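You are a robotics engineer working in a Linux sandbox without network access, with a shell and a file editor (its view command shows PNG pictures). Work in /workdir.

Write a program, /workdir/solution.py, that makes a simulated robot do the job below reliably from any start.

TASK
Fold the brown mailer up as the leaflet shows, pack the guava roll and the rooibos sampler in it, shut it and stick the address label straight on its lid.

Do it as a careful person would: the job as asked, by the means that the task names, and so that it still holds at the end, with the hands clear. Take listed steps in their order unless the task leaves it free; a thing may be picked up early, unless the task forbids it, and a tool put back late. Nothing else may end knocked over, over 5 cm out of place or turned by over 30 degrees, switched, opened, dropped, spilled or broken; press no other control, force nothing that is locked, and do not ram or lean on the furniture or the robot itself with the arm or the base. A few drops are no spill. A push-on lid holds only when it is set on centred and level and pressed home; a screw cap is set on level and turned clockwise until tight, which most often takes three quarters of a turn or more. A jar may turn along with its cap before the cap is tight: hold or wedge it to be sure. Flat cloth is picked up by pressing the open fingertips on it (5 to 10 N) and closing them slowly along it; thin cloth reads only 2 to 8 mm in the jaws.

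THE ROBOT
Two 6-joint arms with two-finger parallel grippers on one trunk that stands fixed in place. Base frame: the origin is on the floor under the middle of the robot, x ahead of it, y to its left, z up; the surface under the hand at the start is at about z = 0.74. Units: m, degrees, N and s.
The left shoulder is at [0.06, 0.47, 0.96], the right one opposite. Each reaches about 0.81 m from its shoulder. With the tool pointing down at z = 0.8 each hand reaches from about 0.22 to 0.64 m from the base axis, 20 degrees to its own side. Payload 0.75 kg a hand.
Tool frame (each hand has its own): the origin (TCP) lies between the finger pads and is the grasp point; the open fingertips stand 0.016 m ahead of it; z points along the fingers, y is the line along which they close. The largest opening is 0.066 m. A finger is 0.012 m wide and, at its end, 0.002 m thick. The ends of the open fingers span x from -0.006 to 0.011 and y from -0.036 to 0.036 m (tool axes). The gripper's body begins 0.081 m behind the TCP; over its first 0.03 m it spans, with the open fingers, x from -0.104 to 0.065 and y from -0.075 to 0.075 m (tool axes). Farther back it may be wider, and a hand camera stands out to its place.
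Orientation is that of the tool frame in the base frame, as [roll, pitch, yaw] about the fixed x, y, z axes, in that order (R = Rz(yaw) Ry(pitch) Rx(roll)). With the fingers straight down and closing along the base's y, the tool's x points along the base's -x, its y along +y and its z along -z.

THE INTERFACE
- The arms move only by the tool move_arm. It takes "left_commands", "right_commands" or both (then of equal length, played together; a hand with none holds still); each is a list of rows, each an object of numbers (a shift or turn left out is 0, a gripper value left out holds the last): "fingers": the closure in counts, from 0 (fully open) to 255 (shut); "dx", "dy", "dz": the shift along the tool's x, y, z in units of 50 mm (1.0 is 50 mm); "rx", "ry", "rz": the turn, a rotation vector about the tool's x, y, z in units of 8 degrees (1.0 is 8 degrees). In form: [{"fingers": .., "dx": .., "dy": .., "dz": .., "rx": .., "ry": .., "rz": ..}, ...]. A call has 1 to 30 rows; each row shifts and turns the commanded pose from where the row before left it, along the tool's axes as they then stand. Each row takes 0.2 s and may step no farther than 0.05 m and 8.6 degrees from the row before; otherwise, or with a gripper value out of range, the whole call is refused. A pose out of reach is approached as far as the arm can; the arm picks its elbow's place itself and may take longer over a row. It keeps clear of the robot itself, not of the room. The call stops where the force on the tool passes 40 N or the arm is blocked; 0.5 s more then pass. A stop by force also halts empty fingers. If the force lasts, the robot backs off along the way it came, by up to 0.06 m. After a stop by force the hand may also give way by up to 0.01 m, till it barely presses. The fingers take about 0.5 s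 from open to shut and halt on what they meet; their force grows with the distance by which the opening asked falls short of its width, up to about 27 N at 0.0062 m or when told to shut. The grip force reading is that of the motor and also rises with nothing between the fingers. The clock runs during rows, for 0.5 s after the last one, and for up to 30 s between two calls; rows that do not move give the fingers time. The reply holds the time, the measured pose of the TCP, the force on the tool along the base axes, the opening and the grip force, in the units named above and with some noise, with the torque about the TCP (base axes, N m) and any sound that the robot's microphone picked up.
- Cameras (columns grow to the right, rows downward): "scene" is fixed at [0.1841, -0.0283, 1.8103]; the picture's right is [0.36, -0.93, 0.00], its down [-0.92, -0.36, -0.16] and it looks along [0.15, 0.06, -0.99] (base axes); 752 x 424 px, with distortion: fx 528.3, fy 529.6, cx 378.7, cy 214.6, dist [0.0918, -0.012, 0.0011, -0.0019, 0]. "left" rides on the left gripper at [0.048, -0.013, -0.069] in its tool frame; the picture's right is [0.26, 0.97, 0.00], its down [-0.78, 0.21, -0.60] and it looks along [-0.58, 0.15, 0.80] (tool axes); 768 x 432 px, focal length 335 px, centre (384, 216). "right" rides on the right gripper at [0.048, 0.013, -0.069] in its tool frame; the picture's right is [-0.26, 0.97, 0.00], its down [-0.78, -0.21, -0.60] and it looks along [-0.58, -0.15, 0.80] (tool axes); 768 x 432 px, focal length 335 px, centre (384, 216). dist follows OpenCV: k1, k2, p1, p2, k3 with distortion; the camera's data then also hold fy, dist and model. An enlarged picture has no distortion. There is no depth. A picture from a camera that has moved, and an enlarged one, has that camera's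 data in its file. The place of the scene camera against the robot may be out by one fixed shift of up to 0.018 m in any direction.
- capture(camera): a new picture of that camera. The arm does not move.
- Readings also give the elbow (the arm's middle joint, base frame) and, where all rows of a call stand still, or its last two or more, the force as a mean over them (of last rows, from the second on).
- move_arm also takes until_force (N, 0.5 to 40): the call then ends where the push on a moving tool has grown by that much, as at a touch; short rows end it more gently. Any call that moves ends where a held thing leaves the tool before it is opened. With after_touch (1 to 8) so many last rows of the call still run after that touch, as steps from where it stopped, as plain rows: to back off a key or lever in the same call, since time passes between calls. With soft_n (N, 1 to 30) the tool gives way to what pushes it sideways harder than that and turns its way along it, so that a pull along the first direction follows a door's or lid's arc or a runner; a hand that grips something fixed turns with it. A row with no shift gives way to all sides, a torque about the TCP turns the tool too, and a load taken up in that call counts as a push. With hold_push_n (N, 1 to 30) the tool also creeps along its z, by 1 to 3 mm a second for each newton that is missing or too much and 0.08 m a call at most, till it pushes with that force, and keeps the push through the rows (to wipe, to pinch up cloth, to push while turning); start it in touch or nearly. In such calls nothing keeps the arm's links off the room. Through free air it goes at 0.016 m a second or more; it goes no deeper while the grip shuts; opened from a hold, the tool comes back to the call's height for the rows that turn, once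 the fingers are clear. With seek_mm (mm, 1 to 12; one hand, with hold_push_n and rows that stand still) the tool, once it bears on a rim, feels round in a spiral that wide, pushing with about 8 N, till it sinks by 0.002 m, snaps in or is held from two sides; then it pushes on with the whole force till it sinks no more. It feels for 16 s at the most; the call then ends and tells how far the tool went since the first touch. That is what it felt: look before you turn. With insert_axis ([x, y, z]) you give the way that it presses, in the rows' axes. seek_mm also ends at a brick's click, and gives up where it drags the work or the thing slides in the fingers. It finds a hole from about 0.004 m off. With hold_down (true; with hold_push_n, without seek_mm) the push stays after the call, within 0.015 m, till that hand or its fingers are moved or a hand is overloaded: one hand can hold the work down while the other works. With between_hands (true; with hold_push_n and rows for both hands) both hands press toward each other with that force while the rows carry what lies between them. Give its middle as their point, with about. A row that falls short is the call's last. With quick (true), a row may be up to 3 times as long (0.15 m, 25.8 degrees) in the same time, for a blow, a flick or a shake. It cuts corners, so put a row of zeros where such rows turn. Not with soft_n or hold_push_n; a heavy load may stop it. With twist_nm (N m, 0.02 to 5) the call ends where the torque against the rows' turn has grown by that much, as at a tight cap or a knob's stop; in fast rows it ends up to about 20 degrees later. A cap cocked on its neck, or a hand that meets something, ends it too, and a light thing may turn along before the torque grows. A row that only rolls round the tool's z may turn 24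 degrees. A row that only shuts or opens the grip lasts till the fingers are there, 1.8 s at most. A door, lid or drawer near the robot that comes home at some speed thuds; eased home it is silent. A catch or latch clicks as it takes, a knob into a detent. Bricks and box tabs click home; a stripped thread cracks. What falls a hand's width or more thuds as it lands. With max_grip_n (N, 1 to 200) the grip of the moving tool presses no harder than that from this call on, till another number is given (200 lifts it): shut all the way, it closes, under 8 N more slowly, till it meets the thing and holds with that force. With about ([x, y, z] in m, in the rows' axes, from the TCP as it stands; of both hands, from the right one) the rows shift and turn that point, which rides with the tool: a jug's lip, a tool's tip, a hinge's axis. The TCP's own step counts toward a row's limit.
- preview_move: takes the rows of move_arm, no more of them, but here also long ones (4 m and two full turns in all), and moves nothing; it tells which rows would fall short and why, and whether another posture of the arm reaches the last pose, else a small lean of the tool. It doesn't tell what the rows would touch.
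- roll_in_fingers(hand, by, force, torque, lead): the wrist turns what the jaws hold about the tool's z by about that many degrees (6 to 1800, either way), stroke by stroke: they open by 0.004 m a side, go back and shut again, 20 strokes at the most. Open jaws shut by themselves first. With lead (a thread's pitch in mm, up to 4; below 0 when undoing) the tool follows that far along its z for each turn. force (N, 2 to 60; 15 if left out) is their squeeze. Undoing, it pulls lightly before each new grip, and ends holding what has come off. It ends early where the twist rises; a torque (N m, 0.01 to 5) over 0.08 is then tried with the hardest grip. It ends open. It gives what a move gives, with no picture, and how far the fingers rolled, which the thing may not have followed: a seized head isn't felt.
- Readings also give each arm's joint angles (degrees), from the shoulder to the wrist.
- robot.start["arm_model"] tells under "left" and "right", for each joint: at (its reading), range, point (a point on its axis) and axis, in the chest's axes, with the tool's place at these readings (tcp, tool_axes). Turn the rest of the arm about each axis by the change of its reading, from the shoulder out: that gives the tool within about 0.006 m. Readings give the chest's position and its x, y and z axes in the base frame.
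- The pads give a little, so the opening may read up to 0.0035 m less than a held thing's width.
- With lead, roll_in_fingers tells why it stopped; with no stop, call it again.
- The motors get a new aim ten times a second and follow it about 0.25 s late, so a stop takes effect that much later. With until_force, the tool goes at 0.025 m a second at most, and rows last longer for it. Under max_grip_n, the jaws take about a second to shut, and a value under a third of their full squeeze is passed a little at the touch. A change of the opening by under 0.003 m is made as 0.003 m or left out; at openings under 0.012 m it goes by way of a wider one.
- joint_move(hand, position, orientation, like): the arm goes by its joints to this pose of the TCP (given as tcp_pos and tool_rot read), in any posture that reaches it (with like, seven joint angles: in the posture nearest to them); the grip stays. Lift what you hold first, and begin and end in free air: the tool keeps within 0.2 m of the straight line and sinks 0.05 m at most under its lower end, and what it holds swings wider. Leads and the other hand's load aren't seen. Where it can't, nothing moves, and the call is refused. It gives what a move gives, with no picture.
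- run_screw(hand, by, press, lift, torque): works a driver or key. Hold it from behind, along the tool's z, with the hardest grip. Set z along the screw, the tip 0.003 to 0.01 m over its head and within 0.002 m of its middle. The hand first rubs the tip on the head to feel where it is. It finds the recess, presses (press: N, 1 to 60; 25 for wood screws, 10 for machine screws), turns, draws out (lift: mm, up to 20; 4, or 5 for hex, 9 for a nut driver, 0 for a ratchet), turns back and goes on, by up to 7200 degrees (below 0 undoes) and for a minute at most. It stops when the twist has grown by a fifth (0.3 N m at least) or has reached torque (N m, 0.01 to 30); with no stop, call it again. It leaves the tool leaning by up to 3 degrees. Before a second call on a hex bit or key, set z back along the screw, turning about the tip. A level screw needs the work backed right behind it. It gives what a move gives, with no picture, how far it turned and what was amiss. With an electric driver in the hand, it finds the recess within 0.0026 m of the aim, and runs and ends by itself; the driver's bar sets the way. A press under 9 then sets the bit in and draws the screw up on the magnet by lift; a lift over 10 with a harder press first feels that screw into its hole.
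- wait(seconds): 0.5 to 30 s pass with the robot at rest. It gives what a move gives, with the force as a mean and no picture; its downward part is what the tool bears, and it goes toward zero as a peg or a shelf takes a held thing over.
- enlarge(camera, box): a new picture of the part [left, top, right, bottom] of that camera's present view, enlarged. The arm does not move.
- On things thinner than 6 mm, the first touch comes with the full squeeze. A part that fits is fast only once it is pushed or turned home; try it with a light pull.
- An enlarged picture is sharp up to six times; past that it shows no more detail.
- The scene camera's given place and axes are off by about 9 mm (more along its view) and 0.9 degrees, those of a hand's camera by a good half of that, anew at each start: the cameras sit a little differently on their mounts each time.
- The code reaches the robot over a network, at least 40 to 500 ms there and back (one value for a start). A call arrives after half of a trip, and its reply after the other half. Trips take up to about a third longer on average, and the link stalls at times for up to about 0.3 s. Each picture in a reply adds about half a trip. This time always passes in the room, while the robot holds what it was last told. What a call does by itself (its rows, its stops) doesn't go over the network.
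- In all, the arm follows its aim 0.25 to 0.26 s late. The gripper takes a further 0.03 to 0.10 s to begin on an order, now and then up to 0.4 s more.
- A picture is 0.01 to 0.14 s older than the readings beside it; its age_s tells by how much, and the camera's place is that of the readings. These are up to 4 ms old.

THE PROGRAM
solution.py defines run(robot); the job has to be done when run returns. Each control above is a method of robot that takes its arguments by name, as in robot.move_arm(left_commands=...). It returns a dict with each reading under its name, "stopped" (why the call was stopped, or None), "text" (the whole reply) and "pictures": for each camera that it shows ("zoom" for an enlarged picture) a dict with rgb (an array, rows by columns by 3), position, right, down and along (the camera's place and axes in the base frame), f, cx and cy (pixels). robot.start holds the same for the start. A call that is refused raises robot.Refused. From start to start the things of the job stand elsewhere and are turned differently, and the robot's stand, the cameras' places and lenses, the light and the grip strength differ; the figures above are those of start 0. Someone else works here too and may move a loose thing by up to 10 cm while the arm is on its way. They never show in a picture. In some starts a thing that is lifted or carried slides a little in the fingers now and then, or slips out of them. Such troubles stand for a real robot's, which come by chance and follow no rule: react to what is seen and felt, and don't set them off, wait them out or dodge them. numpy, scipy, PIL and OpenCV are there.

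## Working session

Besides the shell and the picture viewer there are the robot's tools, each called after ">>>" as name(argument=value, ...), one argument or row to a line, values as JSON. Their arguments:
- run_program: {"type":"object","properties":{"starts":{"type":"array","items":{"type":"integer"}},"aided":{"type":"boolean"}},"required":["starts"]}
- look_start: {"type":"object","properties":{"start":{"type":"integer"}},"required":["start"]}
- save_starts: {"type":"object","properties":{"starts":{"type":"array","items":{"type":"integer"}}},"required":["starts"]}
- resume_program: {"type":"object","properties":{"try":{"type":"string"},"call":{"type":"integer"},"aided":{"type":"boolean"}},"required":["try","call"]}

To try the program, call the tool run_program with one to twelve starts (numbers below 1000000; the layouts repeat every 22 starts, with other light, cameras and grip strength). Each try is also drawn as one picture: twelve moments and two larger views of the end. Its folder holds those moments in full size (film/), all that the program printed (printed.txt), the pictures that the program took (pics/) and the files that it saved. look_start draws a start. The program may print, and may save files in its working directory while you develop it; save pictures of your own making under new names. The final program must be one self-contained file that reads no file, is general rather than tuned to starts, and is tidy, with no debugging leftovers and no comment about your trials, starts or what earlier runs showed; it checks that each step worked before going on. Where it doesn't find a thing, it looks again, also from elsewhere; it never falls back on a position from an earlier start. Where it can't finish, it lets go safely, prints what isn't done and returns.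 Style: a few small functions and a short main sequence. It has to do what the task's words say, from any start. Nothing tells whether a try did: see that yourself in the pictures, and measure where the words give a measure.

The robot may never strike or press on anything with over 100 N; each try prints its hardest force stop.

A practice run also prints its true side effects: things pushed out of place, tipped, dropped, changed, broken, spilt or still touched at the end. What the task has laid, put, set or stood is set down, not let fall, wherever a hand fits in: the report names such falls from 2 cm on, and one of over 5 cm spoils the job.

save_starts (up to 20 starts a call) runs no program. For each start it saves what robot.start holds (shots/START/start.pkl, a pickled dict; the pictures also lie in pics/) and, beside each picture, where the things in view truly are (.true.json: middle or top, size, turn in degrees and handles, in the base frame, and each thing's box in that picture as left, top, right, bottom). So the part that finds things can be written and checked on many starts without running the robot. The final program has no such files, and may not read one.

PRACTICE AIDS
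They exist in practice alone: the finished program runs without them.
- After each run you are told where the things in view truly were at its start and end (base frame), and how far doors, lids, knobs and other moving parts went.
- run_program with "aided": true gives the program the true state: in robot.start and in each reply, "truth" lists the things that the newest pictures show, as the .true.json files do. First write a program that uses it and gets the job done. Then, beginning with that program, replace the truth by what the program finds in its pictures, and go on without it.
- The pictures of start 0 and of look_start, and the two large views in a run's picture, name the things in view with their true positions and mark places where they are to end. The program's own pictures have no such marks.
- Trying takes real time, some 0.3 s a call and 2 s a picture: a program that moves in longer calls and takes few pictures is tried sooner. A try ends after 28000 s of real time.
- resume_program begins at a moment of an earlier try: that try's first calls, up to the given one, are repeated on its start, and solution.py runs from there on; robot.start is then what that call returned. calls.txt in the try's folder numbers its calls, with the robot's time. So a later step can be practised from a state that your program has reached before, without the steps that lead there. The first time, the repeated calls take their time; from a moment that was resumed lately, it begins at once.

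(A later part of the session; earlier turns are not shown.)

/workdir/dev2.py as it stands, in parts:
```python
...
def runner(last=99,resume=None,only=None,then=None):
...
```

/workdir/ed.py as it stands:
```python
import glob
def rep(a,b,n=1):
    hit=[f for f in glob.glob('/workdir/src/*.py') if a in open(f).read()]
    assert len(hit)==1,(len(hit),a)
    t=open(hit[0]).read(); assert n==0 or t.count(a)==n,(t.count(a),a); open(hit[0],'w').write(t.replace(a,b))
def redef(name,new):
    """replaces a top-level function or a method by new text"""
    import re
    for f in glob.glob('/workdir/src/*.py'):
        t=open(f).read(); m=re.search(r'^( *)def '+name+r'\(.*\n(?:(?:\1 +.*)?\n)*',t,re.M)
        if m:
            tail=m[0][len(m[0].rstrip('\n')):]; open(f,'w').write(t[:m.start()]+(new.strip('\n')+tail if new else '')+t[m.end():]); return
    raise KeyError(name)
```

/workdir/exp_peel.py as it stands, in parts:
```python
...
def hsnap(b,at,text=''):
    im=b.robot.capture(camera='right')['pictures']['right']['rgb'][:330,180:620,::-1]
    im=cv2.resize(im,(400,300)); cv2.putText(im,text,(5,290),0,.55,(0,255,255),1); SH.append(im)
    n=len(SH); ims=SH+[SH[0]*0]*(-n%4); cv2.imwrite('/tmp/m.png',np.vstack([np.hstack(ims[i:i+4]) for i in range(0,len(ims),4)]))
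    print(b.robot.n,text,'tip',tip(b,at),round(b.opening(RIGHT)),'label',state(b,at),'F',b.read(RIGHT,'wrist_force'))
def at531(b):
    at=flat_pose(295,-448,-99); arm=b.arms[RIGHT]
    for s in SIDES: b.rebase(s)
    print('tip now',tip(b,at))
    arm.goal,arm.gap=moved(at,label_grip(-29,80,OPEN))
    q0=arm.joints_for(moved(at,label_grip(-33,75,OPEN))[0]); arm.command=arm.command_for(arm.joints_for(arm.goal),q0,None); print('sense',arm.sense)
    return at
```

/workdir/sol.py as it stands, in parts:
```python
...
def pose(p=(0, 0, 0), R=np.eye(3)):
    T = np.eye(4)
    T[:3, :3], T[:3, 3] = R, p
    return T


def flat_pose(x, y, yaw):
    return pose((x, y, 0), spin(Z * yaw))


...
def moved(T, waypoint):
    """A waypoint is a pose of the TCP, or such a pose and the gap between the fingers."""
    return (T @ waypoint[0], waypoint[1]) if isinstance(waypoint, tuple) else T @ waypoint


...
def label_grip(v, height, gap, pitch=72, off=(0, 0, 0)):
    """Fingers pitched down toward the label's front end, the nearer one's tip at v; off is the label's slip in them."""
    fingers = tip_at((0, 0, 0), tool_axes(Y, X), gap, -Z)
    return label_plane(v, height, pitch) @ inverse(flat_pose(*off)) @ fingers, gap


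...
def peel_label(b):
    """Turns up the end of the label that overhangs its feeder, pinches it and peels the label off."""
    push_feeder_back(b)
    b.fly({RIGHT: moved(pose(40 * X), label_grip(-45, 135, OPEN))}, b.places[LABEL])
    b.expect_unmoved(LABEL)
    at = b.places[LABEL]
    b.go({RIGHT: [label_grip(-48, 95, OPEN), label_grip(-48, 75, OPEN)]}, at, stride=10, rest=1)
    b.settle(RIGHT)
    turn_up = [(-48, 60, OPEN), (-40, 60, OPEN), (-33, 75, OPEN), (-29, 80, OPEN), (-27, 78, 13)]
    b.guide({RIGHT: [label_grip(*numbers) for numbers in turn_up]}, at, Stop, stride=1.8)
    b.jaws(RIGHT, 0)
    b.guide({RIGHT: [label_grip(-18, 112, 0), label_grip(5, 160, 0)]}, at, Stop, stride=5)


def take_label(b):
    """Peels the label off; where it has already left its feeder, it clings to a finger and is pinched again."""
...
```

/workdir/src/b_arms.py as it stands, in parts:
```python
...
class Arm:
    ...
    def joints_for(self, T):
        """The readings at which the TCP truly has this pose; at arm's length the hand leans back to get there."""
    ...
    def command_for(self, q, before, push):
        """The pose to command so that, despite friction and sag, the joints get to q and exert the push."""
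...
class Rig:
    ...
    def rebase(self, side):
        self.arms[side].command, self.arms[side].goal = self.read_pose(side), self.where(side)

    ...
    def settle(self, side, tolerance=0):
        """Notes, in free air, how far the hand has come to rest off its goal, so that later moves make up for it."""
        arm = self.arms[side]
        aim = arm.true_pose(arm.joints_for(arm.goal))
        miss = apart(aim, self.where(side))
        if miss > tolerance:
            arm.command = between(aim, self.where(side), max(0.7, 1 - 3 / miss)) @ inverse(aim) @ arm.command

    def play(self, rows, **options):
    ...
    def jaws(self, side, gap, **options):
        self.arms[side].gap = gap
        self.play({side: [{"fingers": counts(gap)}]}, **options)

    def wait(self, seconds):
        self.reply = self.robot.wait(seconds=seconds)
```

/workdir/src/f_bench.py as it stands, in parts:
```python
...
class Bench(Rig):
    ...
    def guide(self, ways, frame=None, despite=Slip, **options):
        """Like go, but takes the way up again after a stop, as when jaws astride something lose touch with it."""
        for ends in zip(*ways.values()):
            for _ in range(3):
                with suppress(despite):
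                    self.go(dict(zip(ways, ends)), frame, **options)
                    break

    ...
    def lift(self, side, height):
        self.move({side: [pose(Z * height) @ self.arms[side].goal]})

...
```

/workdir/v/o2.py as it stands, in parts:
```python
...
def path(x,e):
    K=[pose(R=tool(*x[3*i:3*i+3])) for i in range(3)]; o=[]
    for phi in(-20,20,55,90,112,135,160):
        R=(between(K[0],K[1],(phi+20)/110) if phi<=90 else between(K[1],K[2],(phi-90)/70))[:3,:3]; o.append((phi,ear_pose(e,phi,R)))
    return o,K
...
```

>>> resume_program(
  try="099_start342",
  call=531,
  aided=true,
)

```text
start 342: the program ran to its end; ended at 1018 s after 13 calls; force stops 0; side effects: parcel label is still touched; picture: runs/106_start342/film.png
truly, at the start (base frame, m): brown mailer middle [0.319, -0.14, 0.741], turned -121.0 degrees; guava roll middle [0.534, 0.146, 0.748], turned -96.0 degrees; brown mailer inside top [0.323, -0.142, 0.743], turned -121.0 degrees; rooibos sampler middle [0.353, 0.22, 0.749], turned -41.0 degrees; address label middle [0.295, -0.448, 0.815], turned -99.0 degrees; label feeder middle [0.336, -0.454, 0.777], turned -99.0 degrees; brown mailer right lid wing middle [0.414, -0.317, 0.741], turned to 0.0 degrees (shut 90.0, open 0.0); mailer leaflet middle [0.678, -0.385, 0.873], turned -103.0 degrees; brown mailer left front ear middle [0.305, 0.001, 0.741], turned to -0.0 degrees (shut 90.0, open 0.0); brown mailer tuck flap middle [0.535, -0.268, 0.741], turned to -0.0 degrees (shut 90.0, open 0.0); brown mailer lid middle [0.466, -0.227, 0.741], turned to -0.0 degrees (shut 90.0, open 0.0); brown mailer right back ear middle [0.334, -0.282, 0.741], turned to 0.0 degrees (shut 90.0, open 0.0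); brown mailer left outer wall middle [0.382, -0.035, 0.741], turned to -0.0 degrees (shut 90.0, open 0.0); brown mailer left wall top middle [0.398, -0.006, 0.741], turned to 0.0 degrees (shut 90.0, open 0.0); brown mailer left inner wall middle [0.415, 0.022, 0.741], turned to 0.0 degrees (shut 90.0, open 0.0); brown mailer front wall middle [0.245, -0.097, 0.741], turned to 0.0 degrees (shut 90.0, open 0.0)
truly, at the end (base frame, m): address label middle [0.302, -0.448, 0.823], turned -100.0 degrees; label feeder middle [0.336, -0.454, 0.777], turned -99.0 degrees; brown mailer left wall top middle [0.424, 0.108, 0.801], turned to 86.4 degrees (shut 90.0, open 0.0); brown mailer left outer wall middle [0.424, 0.112, 0.771], turned to 89.5 degrees (shut 90.0, open 0.0); white plug middle [0.383, 0.426, 0.746], turned 169.0 degrees; brown mailer left lid wing middle [0.424, 0.095, 0.777], turned to 103.2 degrees (shut 90.0, open 0.0); blue plug middle [0.32, 0.467, 0.746], turned 169.0 degrees; brown mailer lid middle [0.423, 0.018, 0.798], turned to 91.1 degrees (shut 90.0, open 0.0); brown mailer front wall middle [0.365, 0.019, 0.771], turned to 89.1 degrees (shut 90.0, open 0.0); brown mailer tuck flap middle [0.368, 0.019, 0.77], turned to 88.5 degrees (shut 90.0, open 0.0); brown mailer back wall middle [0.478, 0.017, 0.771], turned to 91.3 degrees (shut 90.0, open 0.0); brown mailer right wall top middle [0.421, -0.072, 0.8], turned to 93.6 degrees (shut 90.0, open 0.0); brown mailer right inner wall middle [0.421, -0.068, 0.771], turned to 85.7 degrees (shut 90.0, open 0.0); brown mailer right outer wall middle [0.421, -0.075, 0.771], turned to 89.6 degrees (shut 90.0, open 0.0); mailer leaflet middle [0.678, -0.385, 0.873], turned -103.0 degrees; dryer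 leaflet middle [0.736, 0.061, 0.873], turned 79.0 degrees
truly, parts that move: brown mailer right lid wing turns from 90 (shut) to 0 (open) degrees: 0 at the start, 0 to 0 on the way, 0 at the end; brown mailer left front ear turns from 90 (shut) to 0 (open) degrees: -0 at the start, -0 to -0 on the way, -0 at the end; brown mailer tuck flap turns from 90 (shut) to 0 (open) degrees: -0 at the start, -0 to 88.5 on the way, 88.5 at the end; brown mailer lid turns from 90 (shut) to 0 (open) degrees: -0 at the start, -0 to 91.1 on the way, 91.1 at the end; brown mailer right back ear turns from 90 (shut) to 0 (open) degrees: 0 at the start, 0 to 0 on the way, 0 at the end; brown mailer left outer wall turns from 90 (shut) to 0 (open) degrees: -0 at the start, -0 to 89.5 on the way, 89.5 at the end; brown mailer left wall top turns from 90 (shut) to 0 (open) degrees: 0 at the start, 0 to 86.4 on the way, 86.4 at the end; brown mailer left inner wall turns from 90 (shut) to 0 (open) degrees: 0 at the start, 0 to 0 on the way, 0 at the end
tip now [ -1.4 -36.2  80.1]
sense [-1. -1. -1.  1.  1. -1.]
128  tip [ -1.4 -36.2  80.1] 66 label (-0,3,84,0,0,94) F [-0.1  0.6 -9.3]
{'dx': 0.6, 'dy': 8.5, 'dz': 1.7, 'rx': -0.6, 'ry': 0.1, 'rz': -0.2, 'fingers': 14}
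{'dx': -1.2, 'dy': 1.0, 'dz': 0.1, 'rx': 0.2, 'ry': -0.2, 'rz': -0.2, 'fingers': 27}
{'dx': -0.2, 'dy': 1.7, 'dz': 0.1, 'rx': -0.0, 'ry': -0.0, 'rz': -0.0, 'fingers': 41}
{'dx': -0.2, 'dy': 1.7, 'dz': 0.1, 'rx': -0.0, 'ry': -0.0, 'rz': -0.0, 'fingers': 55}
{'dx': -0.2, 'dy': 1.7, 'dz': 0.1, 'rx': -0.0, 'ry': -0.0, 'rz': -0.0, 'fingers': 68}
130 3 tip [ -0.8 -35.9  78.9] 55 label (0,4,84,-1,12,93) F [10.1  1.7 -1.9]
132 6 tip [ -1.3 -35.3  79.4] 44 label (-1,5,84,0,13,93) F [ 9.8  0.7 -1.7]
134 9 tip [ -1.4 -34.1  79.3] 34 label (-1,6,84,0,13,93) F [ 9.5  1.3 -1.9]
136 12 tip [ -1.8 -33.7  79. ] 23 label (-0,7,84,0,12,93) F [ 8.5  1.  -1.9]
138 14 tip [ -2.  -33.5  78.5] 16 label (-1,8,83,-1,8,90) F [ 7.8  1.7 -1.7]
140 30 tip [ -2.3 -33.7  78.2] 13 label (-1,7,83,-1,7,90) F [ 8.5 -0.3  0.2]
```

View /tmp/m.png

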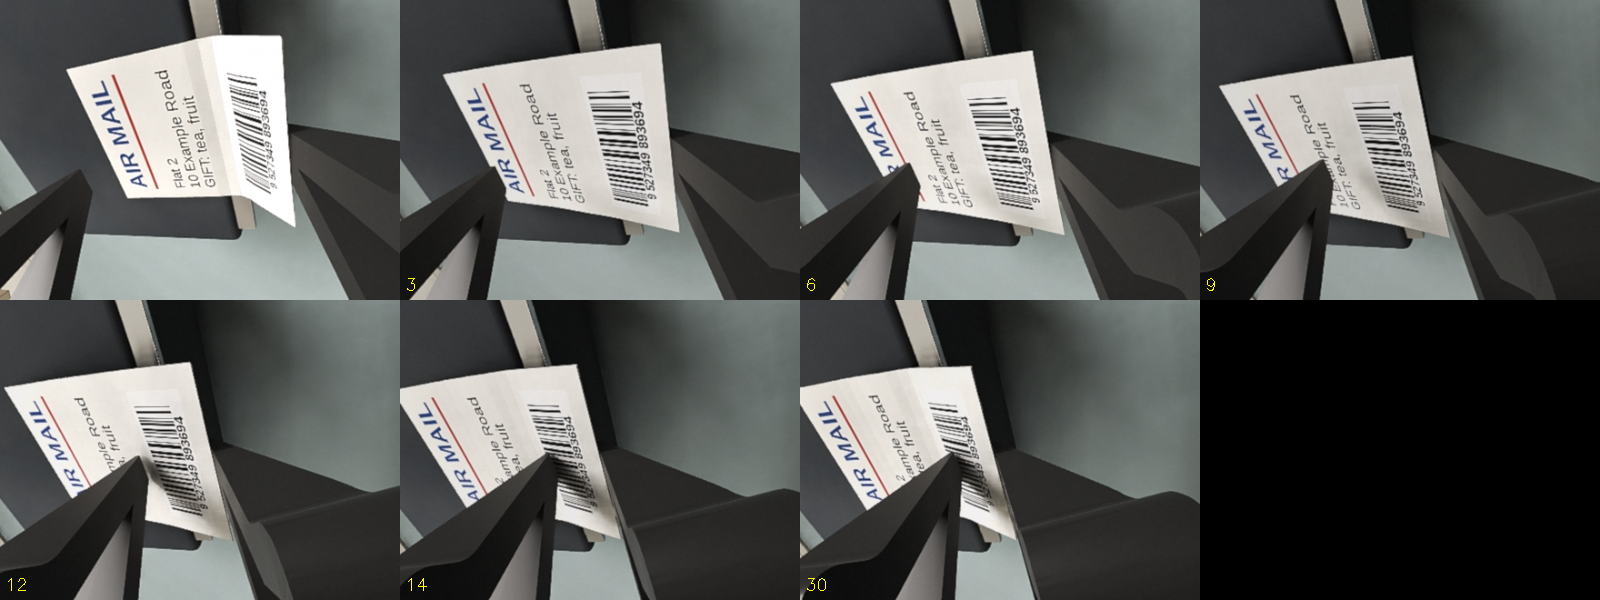

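```bash
cd /workdir && cat > solution.py <<'E'
import sys; sys.path.insert(0,'/workdir')
from exp_peel import *
def go(b):
    at=at531(b); b.wait(3); hsnap(b,at)
    for f in (14,27,41,55,68,82,96):
        b.play({RIGHT:[{'fingers':f}]}); hsnap(b,at,str(f))
run=runner(resume=('104_start342',4),only=go)
E
```

```text
(no output)
```

>>> resume_program(
  try="099_start342",
  call=531,
  aided=true,
)

```text
start 342: the program ran to its end; ended at 1022 s after 16 calls; force stops 0; side effects: parcel label is still touched; picture: runs/107_start342/film.png
truly, at the start (base frame, m): brown mailer middle [0.319, -0.14, 0.741], turned -121.0 degrees; guava roll middle [0.534, 0.146, 0.748], turned -96.0 degrees; brown mailer inside top [0.323, -0.142, 0.743], turned -121.0 degrees; rooibos sampler middle [0.353, 0.22, 0.749], turned -41.0 degrees; address label middle [0.295, -0.448, 0.815], turned -99.0 degrees; label feeder middle [0.336, -0.454, 0.777], turned -99.0 degrees; brown mailer right lid wing middle [0.414, -0.317, 0.741], turned to 0.0 degrees (shut 90.0, open 0.0); mailer leaflet middle [0.678, -0.385, 0.873], turned -103.0 degrees; brown mailer left front ear middle [0.305, 0.001, 0.741], turned to -0.0 degrees (shut 90.0, open 0.0); brown mailer tuck flap middle [0.535, -0.268, 0.741], turned to -0.0 degrees (shut 90.0, open 0.0); brown mailer lid middle [0.466, -0.227, 0.741], turned to -0.0 degrees (shut 90.0, open 0.0); brown mailer right back ear middle [0.334, -0.282, 0.741], turned to 0.0 degrees (shut 90.0, open 0.0); brown mailer left outer wall middle [0.382, -0.035, 0.741], turned to -0.0 degrees (shut 90.0, open 0.0); brown mailer left wall top middle [0.398, -0.006, 0.741], turned to 0.0 degrees (shut 90.0, open 0.0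); brown mailer left inner wall middle [0.415, 0.022, 0.741], turned to 0.0 degrees (shut 90.0, open 0.0); brown mailer front wall middle [0.245, -0.097, 0.741], turned to 0.0 degrees (shut 90.0, open 0.0)
truly, at the end (base frame, m): address label middle [0.304, -0.449, 0.829], turned -99.0 degrees; label feeder middle [0.336, -0.454, 0.777], turned -99.0 degrees; brown mailer left wall top middle [0.424, 0.108, 0.801], turned to 86.4 degrees (shut 90.0, open 0.0); brown mailer left outer wall middle [0.424, 0.112, 0.771], turned to 89.5 degrees (shut 90.0, open 0.0); white plug middle [0.383, 0.426, 0.746], turned 169.0 degrees; brown mailer left lid wing middle [0.424, 0.095, 0.777], turned to 103.2 degrees (shut 90.0, open 0.0); blue plug middle [0.32, 0.467, 0.746], turned 169.0 degrees; brown mailer lid middle [0.423, 0.018, 0.798], turned to 91.1 degrees (shut 90.0, open 0.0); brown mailer front wall middle [0.365, 0.019, 0.771], turned to 89.1 degrees (shut 90.0, open 0.0); brown mailer tuck flap middle [0.368, 0.019, 0.77], turned to 88.5 degrees (shut 90.0, open 0.0); brown mailer back wall middle [0.478, 0.017, 0.771], turned to 91.3 degrees (shut 90.0, open 0.0); brown mailer right wall top middle [0.421, -0.072, 0.8], turned to 93.6 degrees (shut 90.0, open 0.0); brown mailer right inner wall middle [0.421, -0.068, 0.771], turned to 85.7 degrees (shut 90.0, open 0.0); brown mailer right outer wall middle [0.421, -0.075, 0.771], turned to 89.6 degrees (shut 90.0, open 0.0); mailer leaflet middle [0.678, -0.385, 0.873], turned -103.0 degrees; dryer leaflet middle [0.736, 0.061, 0.873], turned 79.0 degrees
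truly, parts that move: brown mailer right lid wing turns from 90 (shut) to 0 (open) degrees: 0 at the start, 0 to 0 on the way, 0 at the end; brown mailer left front ear turns from 90 (shut) to 0 (open) degrees: -0 at the start, -0 to -0 on the way, -0 at the end; brown mailer tuck flap turns from 90 (shut) to 0 (open) degrees: -0 at the start, -0 to 88.5 on the way, 88.5 at the end; brown mailer lid turns from 90 (shut) to 0 (open) degrees: -0 at the start, -0 to 91.1 on the way, 91.1 at the end; brown mailer right back ear turns from 90 (shut) to 0 (open) degrees: 0 at the start, 0 to 0 on the way, 0 at the end; brown mailer left outer wall turns from 90 (shut) to 0 (open) degrees: -0 at the start, -0 to 89.5 on the way, 89.5 at the end; brown mailer left wall top turns from 90 (shut) to 0 (open) degrees: 0 at the start, 0 to 86.4 on the way, 86.4 at the end; brown mailer left inner wall turns from 90 (shut) to 0 (open) degrees: 0 at the start, 0 to 0 on the way, 0 at the end
tip now [ -1.4 -36.2  80.1]
sense [-1. -1. -1.  1.  1. -1.]
129  tip [ -1.4 -36.   80.2] 66 label (-0,3,84,0,0,94) F [ 0.4 -0.3 -9.4]
131 14 tip [ -1.1 -34.4  81. ] 62 label (-0,3,85,0,0,95) F [-2.6  1.2 -5.3]
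133 27 tip [ -1.2 -32.9  81.5] 59 label (-1,4,86,0,0,96) F [-2.3 -0.7 -7.1]
135 41 tip [ -1.3 -31.1  82.3] 55 label (-1,5,86,0,0,98) F [-2.  -0.6 -5.7]
137 55 tip [ -1.1 -29.   83.2] 52 label (0,6,87,0,0,99) F [-1.3 -0.8 -6.4]
139 68 tip [ -1.2 -27.1  83.8] 48 label (-0,7,88,0,0,100) F [ 1.2 -0.6 -8.5]
141 82 tip [ -1.2 -25.7  84.2] 45 label (-0,7,88,0,0,101) F [ 1.   0.2 -8.4]
143 96 tip [ -1.2 -23.8  84.8] 41 label (-0,9,89,0,0,102) F [ 1.3 -0.5 -7.9]
```

View /tmp/m.png

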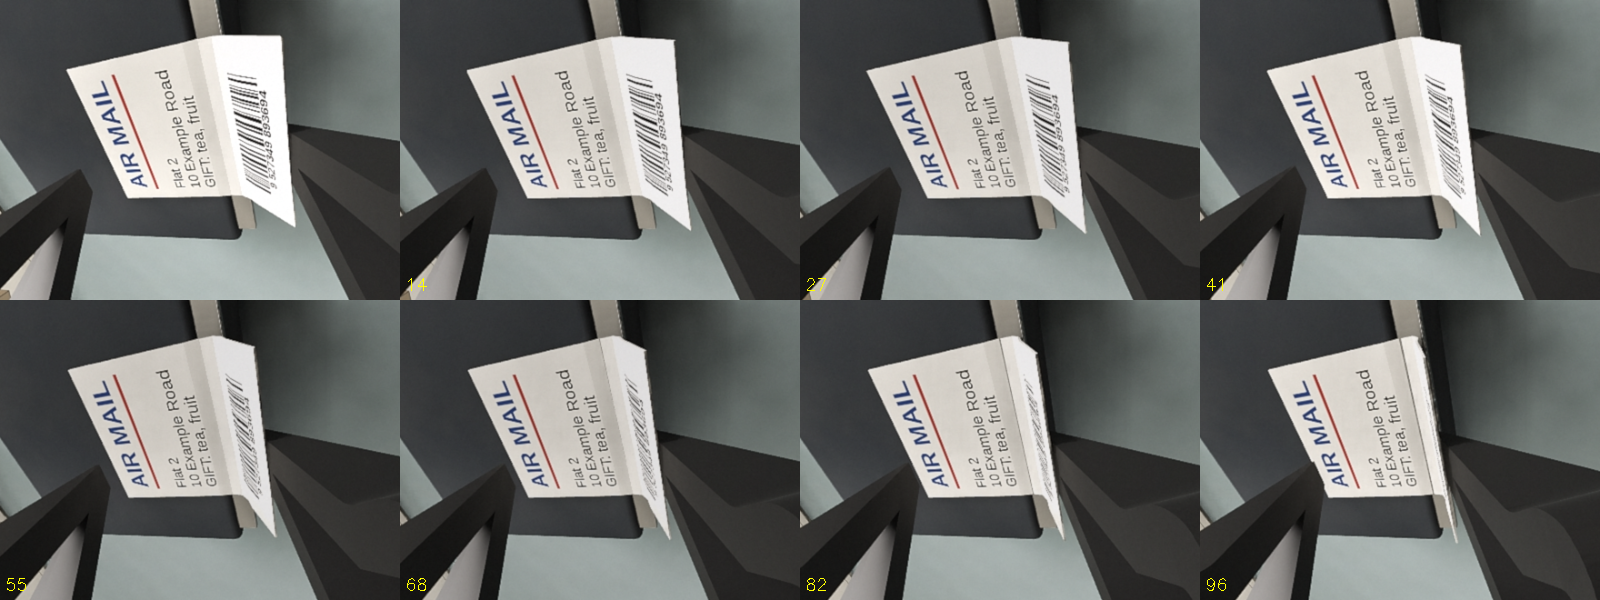

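```bash
cd /workdir && cat > solution.py <<'E'
import sys; sys.path.insert(0,'/workdir')
from exp_peel import *
def go(b):
    true=flat_pose(295,-448,-99); at=true@pose((-1.4,-7.2,0)); arm=b.arms[RIGHT]
    for s in SIDES: b.rebase(s)
    arm.goal,arm.gap=moved(at,label_grip(-29,80,OPEN))
    q0=arm.joints_for(moved(at,label_grip(-33,75,OPEN))[0]); arm.command=arm.command_for(arm.joints_for(arm.goal),q0,None)
    for p in [(-22,83,OPEN),(-23,82,13),(-22,83,OPEN),(-23,82,13),(-26,81,OPEN),(-25,82,OPEN),(-26,81,13),(-23,82,13)]:
        b.guide({RIGHT:[label_grip(*p)]},at,Stop,stride=1.8); hsnap(b,at,str(p))
    b.jaws(RIGHT,0); hsnap(b,at,'shut')
    for p in [(-15,114,0),(5,160,0)]:
        b.guide({RIGHT:[label_grip(*p)]},at,Stop,stride=5); hsnap(b,at,str(p))
run=runner(resume=('104_start342',4),only=go)
E
```

```text
(no output)
```

>>> resume_program(
  try="099_start342",
  call=531,
  aided=true,
)

```text
start 342: the program ran to its end; ended at 1041 s after 22 calls; force stops 0; side effects: parcel label is still touched; picture: runs/108_start342/film.png
truly, at the start (base frame, m): brown mailer middle [0.319, -0.14, 0.741], turned -121.0 degrees; guava roll middle [0.534, 0.146, 0.748], turned -96.0 degrees; brown mailer inside top [0.323, -0.142, 0.743], turned -121.0 degrees; rooibos sampler middle [0.353, 0.22, 0.749], turned -41.0 degrees; address label middle [0.295, -0.448, 0.815], turned -99.0 degrees; label feeder middle [0.336, -0.454, 0.777], turned -99.0 degrees; brown mailer right lid wing middle [0.414, -0.317, 0.741], turned to 0.0 degrees (shut 90.0, open 0.0); mailer leaflet middle [0.678, -0.385, 0.873], turned -103.0 degrees; brown mailer left front ear middle [0.305, 0.001, 0.741], turned to -0.0 degrees (shut 90.0, open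 0.0); brown mailer tuck flap middle [0.535, -0.268, 0.741], turned to -0.0 degrees (shut 90.0, open 0.0); brown mailer lid middle [0.466, -0.227, 0.741], turned to -0.0 degrees (shut 90.0, open 0.0); brown mailer right back ear middle [0.334, -0.282, 0.741], turned to 0.0 degrees (shut 90.0, open 0.0); brown mailer left outer wall middle [0.382, -0.035, 0.741], turned to -0.0 degrees (shut 90.0, open 0.0); brown mailer left wall top middle [0.398, -0.006, 0.741], turned to 0.0 degrees (shut 90.0, open 0.0); brown mailer left inner wall middle [0.415, 0.022, 0.741], turned to 0.0 degrees (shut 90.0, open 0.0); brown mailer front wall middle [0.245, -0.097, 0.741], turned to 0.0 degrees (shut 90.0, open 0.0)
truly, at the end (base frame, m): address label middle [0.304, -0.45, 0.878], turned -100.0 degrees; label feeder middle [0.336, -0.454, 0.777], turned -99.0 degrees; brown mailer left wall top middle [0.424, 0.108, 0.801], turned to 86.4 degrees (shut 90.0, open 0.0); brown mailer left outer wall middle [0.424, 0.112, 0.771], turned to 89.5 degrees (shut 90.0, open 0.0); white plug middle [0.383, 0.426, 0.746], turned 169.0 degrees; brown mailer left lid wing middle [0.424, 0.095, 0.777], turned to 103.2 degrees (shut 90.0, open 0.0); blue plug middle [0.32, 0.467, 0.746], turned 169.0 degrees; brown mailer lid middle [0.423, 0.018, 0.798], turned to 91.1 degrees (shut 90.0, open 0.0); brown mailer front wall middle [0.365, 0.019, 0.771], turned to 89.1 degrees (shut 90.0, open 0.0); brown mailer tuck flap middle [0.368, 0.019, 0.77], turned to 88.5 degrees (shut 90.0, open 0.0); brown mailer back wall middle [0.478, 0.017, 0.771], turned to 91.3 degrees (shut 90.0, open 0.0); brown mailer right wall top middle [0.421, -0.072, 0.8], turned to 93.6 degrees (shut 90.0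, open 0.0); brown mailer right inner wall middle [0.421, -0.068, 0.771], turned to 85.7 degrees (shut 90.0, open 0.0); mailer leaflet middle [0.678, -0.385, 0.873], turned -103.0 degrees; dryer leaflet middle [0.736, 0.061, 0.873], turned 79.0 degrees
truly, parts that move: brown mailer right lid wing turns from 90 (shut) to 0 (open) degrees: 0 at the start, 0 to 0 on the way, 0 at the end; brown mailer left front ear turns from 90 (shut) to 0 (open) degrees: -0 at the start, -0 to -0 on the way, -0 at the end; brown mailer tuck flap turns from 90 (shut) to 0 (open) degrees: -0 at the start, -0 to 88.5 on the way, 88.5 at the end; brown mailer lid turns from 90 (shut) to 0 (open) degrees: -0 at the start, -0 to 91.1 on the way, 91.1 at the end; brown mailer right back ear turns from 90 (shut) to 0 (open) degrees: 0 at the start, 0 to 0 on the way, 0 at the end; brown mailer left outer wall turns from 90 (shut) to 0 (open) degrees: -0 at the start, -0 to 89.5 on the way, 89.5 at the end; brown mailer left wall top turns from 90 (shut) to 0 (open) degrees: 0 at the start, 0 to 86.4 on the way, 86.4 at the end; brown mailer left inner wall turns from 90 (shut) to 0 (open) degrees: 0 at the start, 0 to 0 on the way, 0 at the end
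129 (-22, 83, 66.0) tip [ -0.3 -22.1  82.6] 66 label (2,12,87,0,0,99) F [-10.6  -0.3   2.4]
131 (-23, 82, 13) tip [  0.9 -23.4  81. ] 13 label (1,12,86,0,0,97) F [ 9.1  1.7 -1.3]
133 (-22, 83, 66.0) tip [ -0.2 -22.   83.4] 66 label (1,13,87,0,0,99) F [-7.4 -1.1 -1.2]
135 (-23, 82, 13) tip [  1.  -22.3  81.9] 12 label (1,12,87,0,0,98) F [ 9.3  1.3 -2.6]
137 (-26, 81, 66.0) tip [  0.5 -27.   79.8] 66 label (1,10,85,0,0,95) F [-7.5 -1.4  0.1]
139 (-25, 82, 66.0) tip [ -0.2 -24.6  81.5] 66 label (1,12,86,0,0,97) F [-7.2 -2.5 -1.2]
141 (-26, 81, 13) tip [ -0.2 -26.1  79.9] 13 label (1,11,85,0,0,95) F [ 8.9  1.5 -1.5]
143 (-23, 82, 13) tip [ -1.  -23.2  81.2] 13 label (1,12,86,0,0,98) F [-8.2 -2.   0.6]
145 shut tip [ -0.6 -15.8  83.7] 0 label (1,16,89,-1,0,102) F [-7.5 -1.9 -0.5]
147 (-15, 114, 0) tip [ -0.2 -14.5 112.6] 0 label (2,12,103,-1,42,132) F [  1.1   0.9 -10. ]
149 (5, 160, 0) tip [  0.7   4.1 158.9] 0 label (2,16,138,-1,74,178) F [ 0.9  1.8 -8.2]
```

View /tmp/m.png

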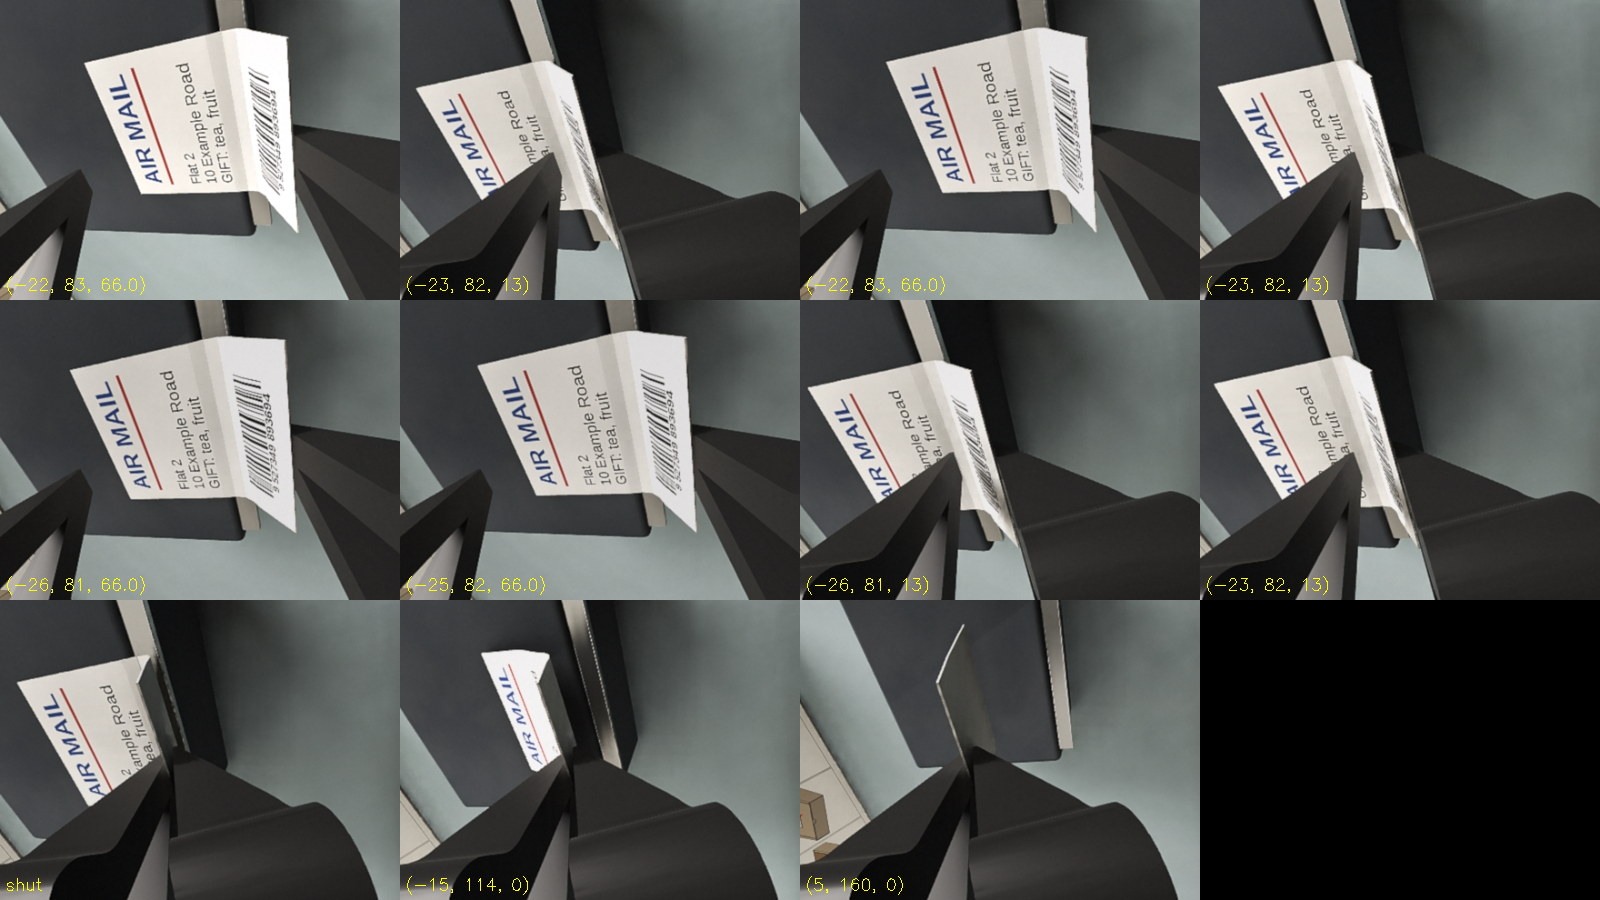

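```bash
cd /workdir && grep -h SLIP runs/09[56]_*/trace.txt | sed 's/.*SLIP//; s/true.*//' | tr '\n' ' '; python - <<'E'
from ed import *
rep("""    turn_up = [(-48, 60, OPEN), (-40, 60, OPEN), (-33, 75, OPEN), (-29, 80, OPEN), (-27, 78, 13)]
    b.guide({RIGHT: [label_grip(*numbers) for numbers in turn_up]}, at, Stop, stride=1.8)
""","""    turn_up = [(-48, 60, OPEN), (-40, 60, OPEN), (-33, 75, OPEN), (-29, 80, OPEN), (-22, 83, OPEN), (-23, 82, 13)]
    b.guide({RIGHT: [label_grip(*numbers) for numbers in turn_up]}, at, Stop, stride=1.8)
""")
rep("label_grip(-18, 112, 0)","label_grip(-15, 114, 0)")
E
cat > solution.py <<'E'
import sys; sys.path.insert(0,'/workdir')
from exp_peel import *
def go(b):
    for s in SIDES: b.rebase(s)
    b.arms[RIGHT].gap=0
    true=flat_pose(295,-448,-99); at=true@pose((-1.4,-7.2,0))
    b.go({RIGHT:label_grip(58,90,0)},at,rest=1); b.settle(RIGHT); hsnap(b,at)
    b.go({RIGHT:label_grip(58,75,0)},at,stride=3,push=-4*Z); hsnap(b,at,'pressed')
    for v in (45,32,20):
        b.guide({RIGHT:[label_grip(v,75,0)]},at,stride=3,push=-4*Z); hsnap(b,at,str(v))
    b.guide({RIGHT:[label_grip(20,100,0)]},at,stride=5); hsnap(b,at,'up')
    b.lift(RIGHT,50)
    take_label(b); hsnap(b,at,'taken')
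run=runner(resume=('104_start342',4),only=go)
E
```

```text
 [0.5 0.8 0.5]   [ 0.4  4.6 -1. ]   [-1.5  4.2 -0.7]   [-1.2  0.3 -0.2]   [-2.1  0.7  0.4]   [ 2.5  1.2 -0.4]   [-1.6  2.9  0.2]   [ 3.5  3.5 -1.5]   [-1.8  0.1 -0.5]   [-0.7  3.  -1.6]   [ 1.   3.3 -0.2]   [ 2.9  9.9 -2.2]   [-0.1  1.3 -0.1]   [ 1.9  2.4 -0.4]   [ 0.1 -0.1 -0.2]   [ 1.6 -0.6  0.3]   [-1.2  1.8  0.4]   [ 0.  -0.7  0.2]   [0.5 0.7 0.4]   [ 0.2  2.1 -0.4]   [1.8 1.2 0.8]   [-0.5  2.5  0. ]   [ 1.3  2.2 -1. ]  
```

>>> resume_program(
  try="099_start342",
  call=535,
  aided=true,
)

```text
start 342: the program ran to its end; ended at 1067 s after 33 calls; force stops 6, the hardest at 57 N; side effects: none; picture: runs/109_start342/film.png
truly, at the start (base frame, m): brown mailer middle [0.319, -0.14, 0.741], turned -121.0 degrees; guava roll middle [0.534, 0.146, 0.748], turned -96.0 degrees; brown mailer inside top [0.323, -0.142, 0.743], turned -121.0 degrees; rooibos sampler middle [0.353, 0.22, 0.749], turned -41.0 degrees; address label middle [0.295, -0.448, 0.815], turned -99.0 degrees; label feeder middle [0.336, -0.454, 0.777], turned -99.0 degrees; brown mailer right lid wing middle [0.414, -0.317, 0.741], turned to 0.0 degrees (shut 90.0, open 0.0); mailer leaflet middle [0.678, -0.385, 0.873], turned -103.0 degrees; brown mailer left front ear middle [0.305, 0.001, 0.741], turned to -0.0 degrees (shut 90.0, open 0.0); brown mailer tuck flap middle [0.535, -0.268, 0.741], turned to -0.0 degrees (shut 90.0, open 0.0); brown mailer lid middle [0.466, -0.227, 0.741], turned to -0.0 degrees (shut 90.0, open 0.0); brown mailer right back ear middle [0.334, -0.282, 0.741], turned to 0.0 degrees (shut 90.0, open 0.0); brown mailer left outer wall middle [0.382, -0.035,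 0.741], turned to -0.0 degrees (shut 90.0, open 0.0); brown mailer left wall top middle [0.398, -0.006, 0.741], turned to 0.0 degrees (shut 90.0, open 0.0); brown mailer left inner wall middle [0.415, 0.022, 0.741], turned to 0.0 degrees (shut 90.0, open 0.0); brown mailer front wall middle [0.245, -0.097, 0.741], turned to 0.0 degrees (shut 90.0, open 0.0)
truly, at the end (base frame, m): address label middle [0.333, -0.454, 0.815], turned -105.0 degrees; label feeder middle [0.336, -0.454, 0.777], turned -99.0 degrees; brown mailer left wall top middle [0.424, 0.108, 0.801], turned to 86.4 degrees (shut 90.0, open 0.0); brown mailer left outer wall middle [0.424, 0.112, 0.771], turned to 89.5 degrees (shut 90.0, open 0.0); white plug middle [0.383, 0.426, 0.746], turned 169.0 degrees; brown mailer left lid wing middle [0.424, 0.095, 0.777], turned to 103.2 degrees (shut 90.0, open 0.0); blue plug middle [0.32, 0.467, 0.746], turned 169.0 degrees; brown mailer lid middle [0.423, 0.018, 0.798], turned to 91.1 degrees (shut 90.0, open 0.0); brown mailer front wall middle [0.365, 0.019, 0.771], turned to 89.1 degrees (shut 90.0, open 0.0); brown mailer tuck flap middle [0.368, 0.019, 0.77], turned to 88.5 degrees (shut 90.0, open 0.0); brown mailer back wall middle [0.478, 0.017, 0.771], turned to 91.3 degrees (shut 90.0, open 0.0); mailer leaflet middle [0.678, -0.385, 0.873], turned -103.0 degrees; brown mailer right wall top middle [0.421, -0.072, 0.8], turned to 93.6 degrees (shut 90.0, open 0.0); brown mailer right inner wall middle [0.421, -0.068, 0.771], turned to 85.7 degrees (shut 90.0, open 0.0); dryer leaflet middle [0.736, 0.061, 0.873], turned 79.0 degrees
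truly, parts that move: brown mailer right lid wing turns from 90 (shut) to 0 (open) degrees: 0 at the start, 0 to 0 on the way, 0 at the end; brown mailer left front ear turns from 90 (shut) to 0 (open) degrees: -0 at the start, -0 to -0 on the way, -0 at the end; brown mailer tuck flap turns from 90 (shut) to 0 (open) degrees: -0 at the start, -0 to 88.5 on the way, 88.5 at the end; brown mailer lid turns from 90 (shut) to 0 (open) degrees: -0 at the start, -0 to 91.1 on the way, 91.1 at the end; brown mailer right back ear turns from 90 (shut) to 0 (open) degrees: 0 at the start, 0 to 0 on the way, 0 at the end; brown mailer left outer wall turns from 90 (shut) to 0 (open) degrees: -0 at the start, -0 to 89.5 on the way, 89.5 at the end; brown mailer left wall top turns from 90 (shut) to 0 (open) degrees: 0 at the start, 0 to 86.4 on the way, 86.4 at the end; brown mailer left inner wall turns from 90 (shut) to 0 (open) degrees: 0 at the start, 0 to 92.9 on the way, 92.9 at the end
129  tip [-2.3 61.7 95.9] 0 label (1,46,76,-6,1,76) F [-9.1 -0.4  3.7]
131 pressed tip [-0.  58.8 75.6] 0 label (1,46,75,-6,0,76) F [0.1 2.2 8.9]
133 45 tip [ 0.3 50.2 75.5] 0 label (1,46,75,-6,0,76) F [13.   0.2  5.1]
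135 32 tip [ 0.6 38.9 75.8] 0 label (1,46,75,-6,0,76) F [11.9 -0.3  4.2]
137 20 tip [ 0.5 26.4 75.9] 0 label (1,46,75,-6,0,76) F [11.6 -1.5  2.9]
139 up tip [  0.2  20.5 101.3] 0 label (1,46,75,-6,0,76) F [ 0.8  1.2 -9. ]
160 taken tip [  2.   43.7 161. ] 0 label (1,46,75,-6,0,76) F [ 1.6  1.8 -8.4]
```

View /tmp/m.png

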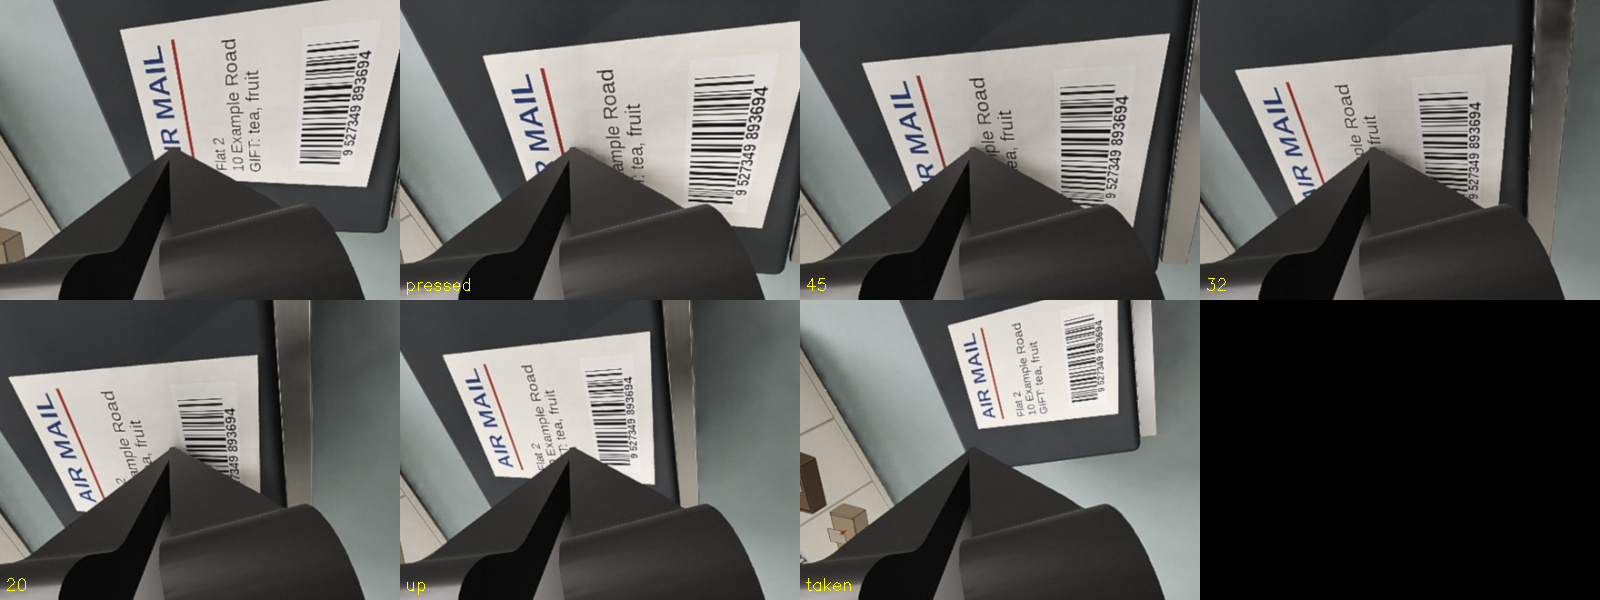

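```bash
cd /workdir && for f in runs/0[789]*/trace.txt; do awk -v f=$f '/^[0-9]* ## 14/{on=1} on&&/STOP/{print f, $0}' $f; done | sed 's/runs.//; s/.trace.txt//' | cut -c1-230 | head -30; grep -n "until_force\|despite\|Stop" src/*.py | cut -c1-170
```

```text
077_start243 884 shove:918 R(416,-157,59)e(0,0,0)F(0,-3,10)g0.0 B(1,0,1,0)  STOP stopped in row 10 (right hand): the force on the tool passed its limit at 57 N (the readings are from after the stop); the commanded pose is now the 
077_start243 907 shove:918 R(415,-155,61)e(0,0,0)F(-1,-8,6)g0.0 B(1,0,1,0)  STOP stopped in row 8 (right hand): the force on the tool passed its limit at 60 N (the readings are from after the stop); the commanded pose is now the m
077_start243 930 shove:918 R(415,-155,59)e(0,0,0)F(-2,1,1)g0.0 B(1,0,1,0)  STOP stopped in row 9 (right hand): the force on the tool passed its limit at 68 N (the readings are from after the stop); the commanded pose is now the me
082_start278 898 peel_labe:1577 R(456,17,81)e(0,0,0)F(0,2,2)g42.8 B(2,-1,1,-0)  STOP stopped in row 14 (right hand): the force on the tool passed its limit at 41 N (the readings are from after the stop); the commanded pose is now 
086_start278 942 guide:777 R(15,-38,68)e(0,0,0)F(-3,-0,0)g16.1 B(18,-26,1,-2)  STOP stopped in row 8 (right hand): the force on the tool passed its limit at 40 N (the readings are from after the stop); the commanded pose is now th
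086_start278 952 let_go:833 R(27,-95,106)e(0,0,0)F(0,0,1)g16.1 B(33,-60,21,-5)t20 Lid=68 Tuck=103  STOP stopped in row 8 (right hand): the force on the tool passed its limit at 40 N (the readings are from after the stop) (hand on 
src/a_geometry.py:30:class Stop(Trouble):
src/a_geometry.py:34:class Slip(Stop):
src/b_arms.py:85:        """The pose to command so that, despite friction and sag, the joints get to q and exert the push."""
src/b_arms.py:201:                raise (Slip if "left the tool" in self.reply["stopped"] else Stop)(self.reply["stopped"])
src/f_bench.py:65:    def guide(self, ways, frame=None, despite=Slip, **options):
src/f_bench.py:69:                with suppress(despite):
src/i_label.py:54:    b.guide({RIGHT: [label_grip(*numbers) for numbers in turn_up]}, at, Stop, stride=1.8)
src/i_label.py:56:    b.guide({RIGHT: [label_grip(-15, 114, 0), label_grip(5, 160, 0)]}, at, Stop, stride=5)
```

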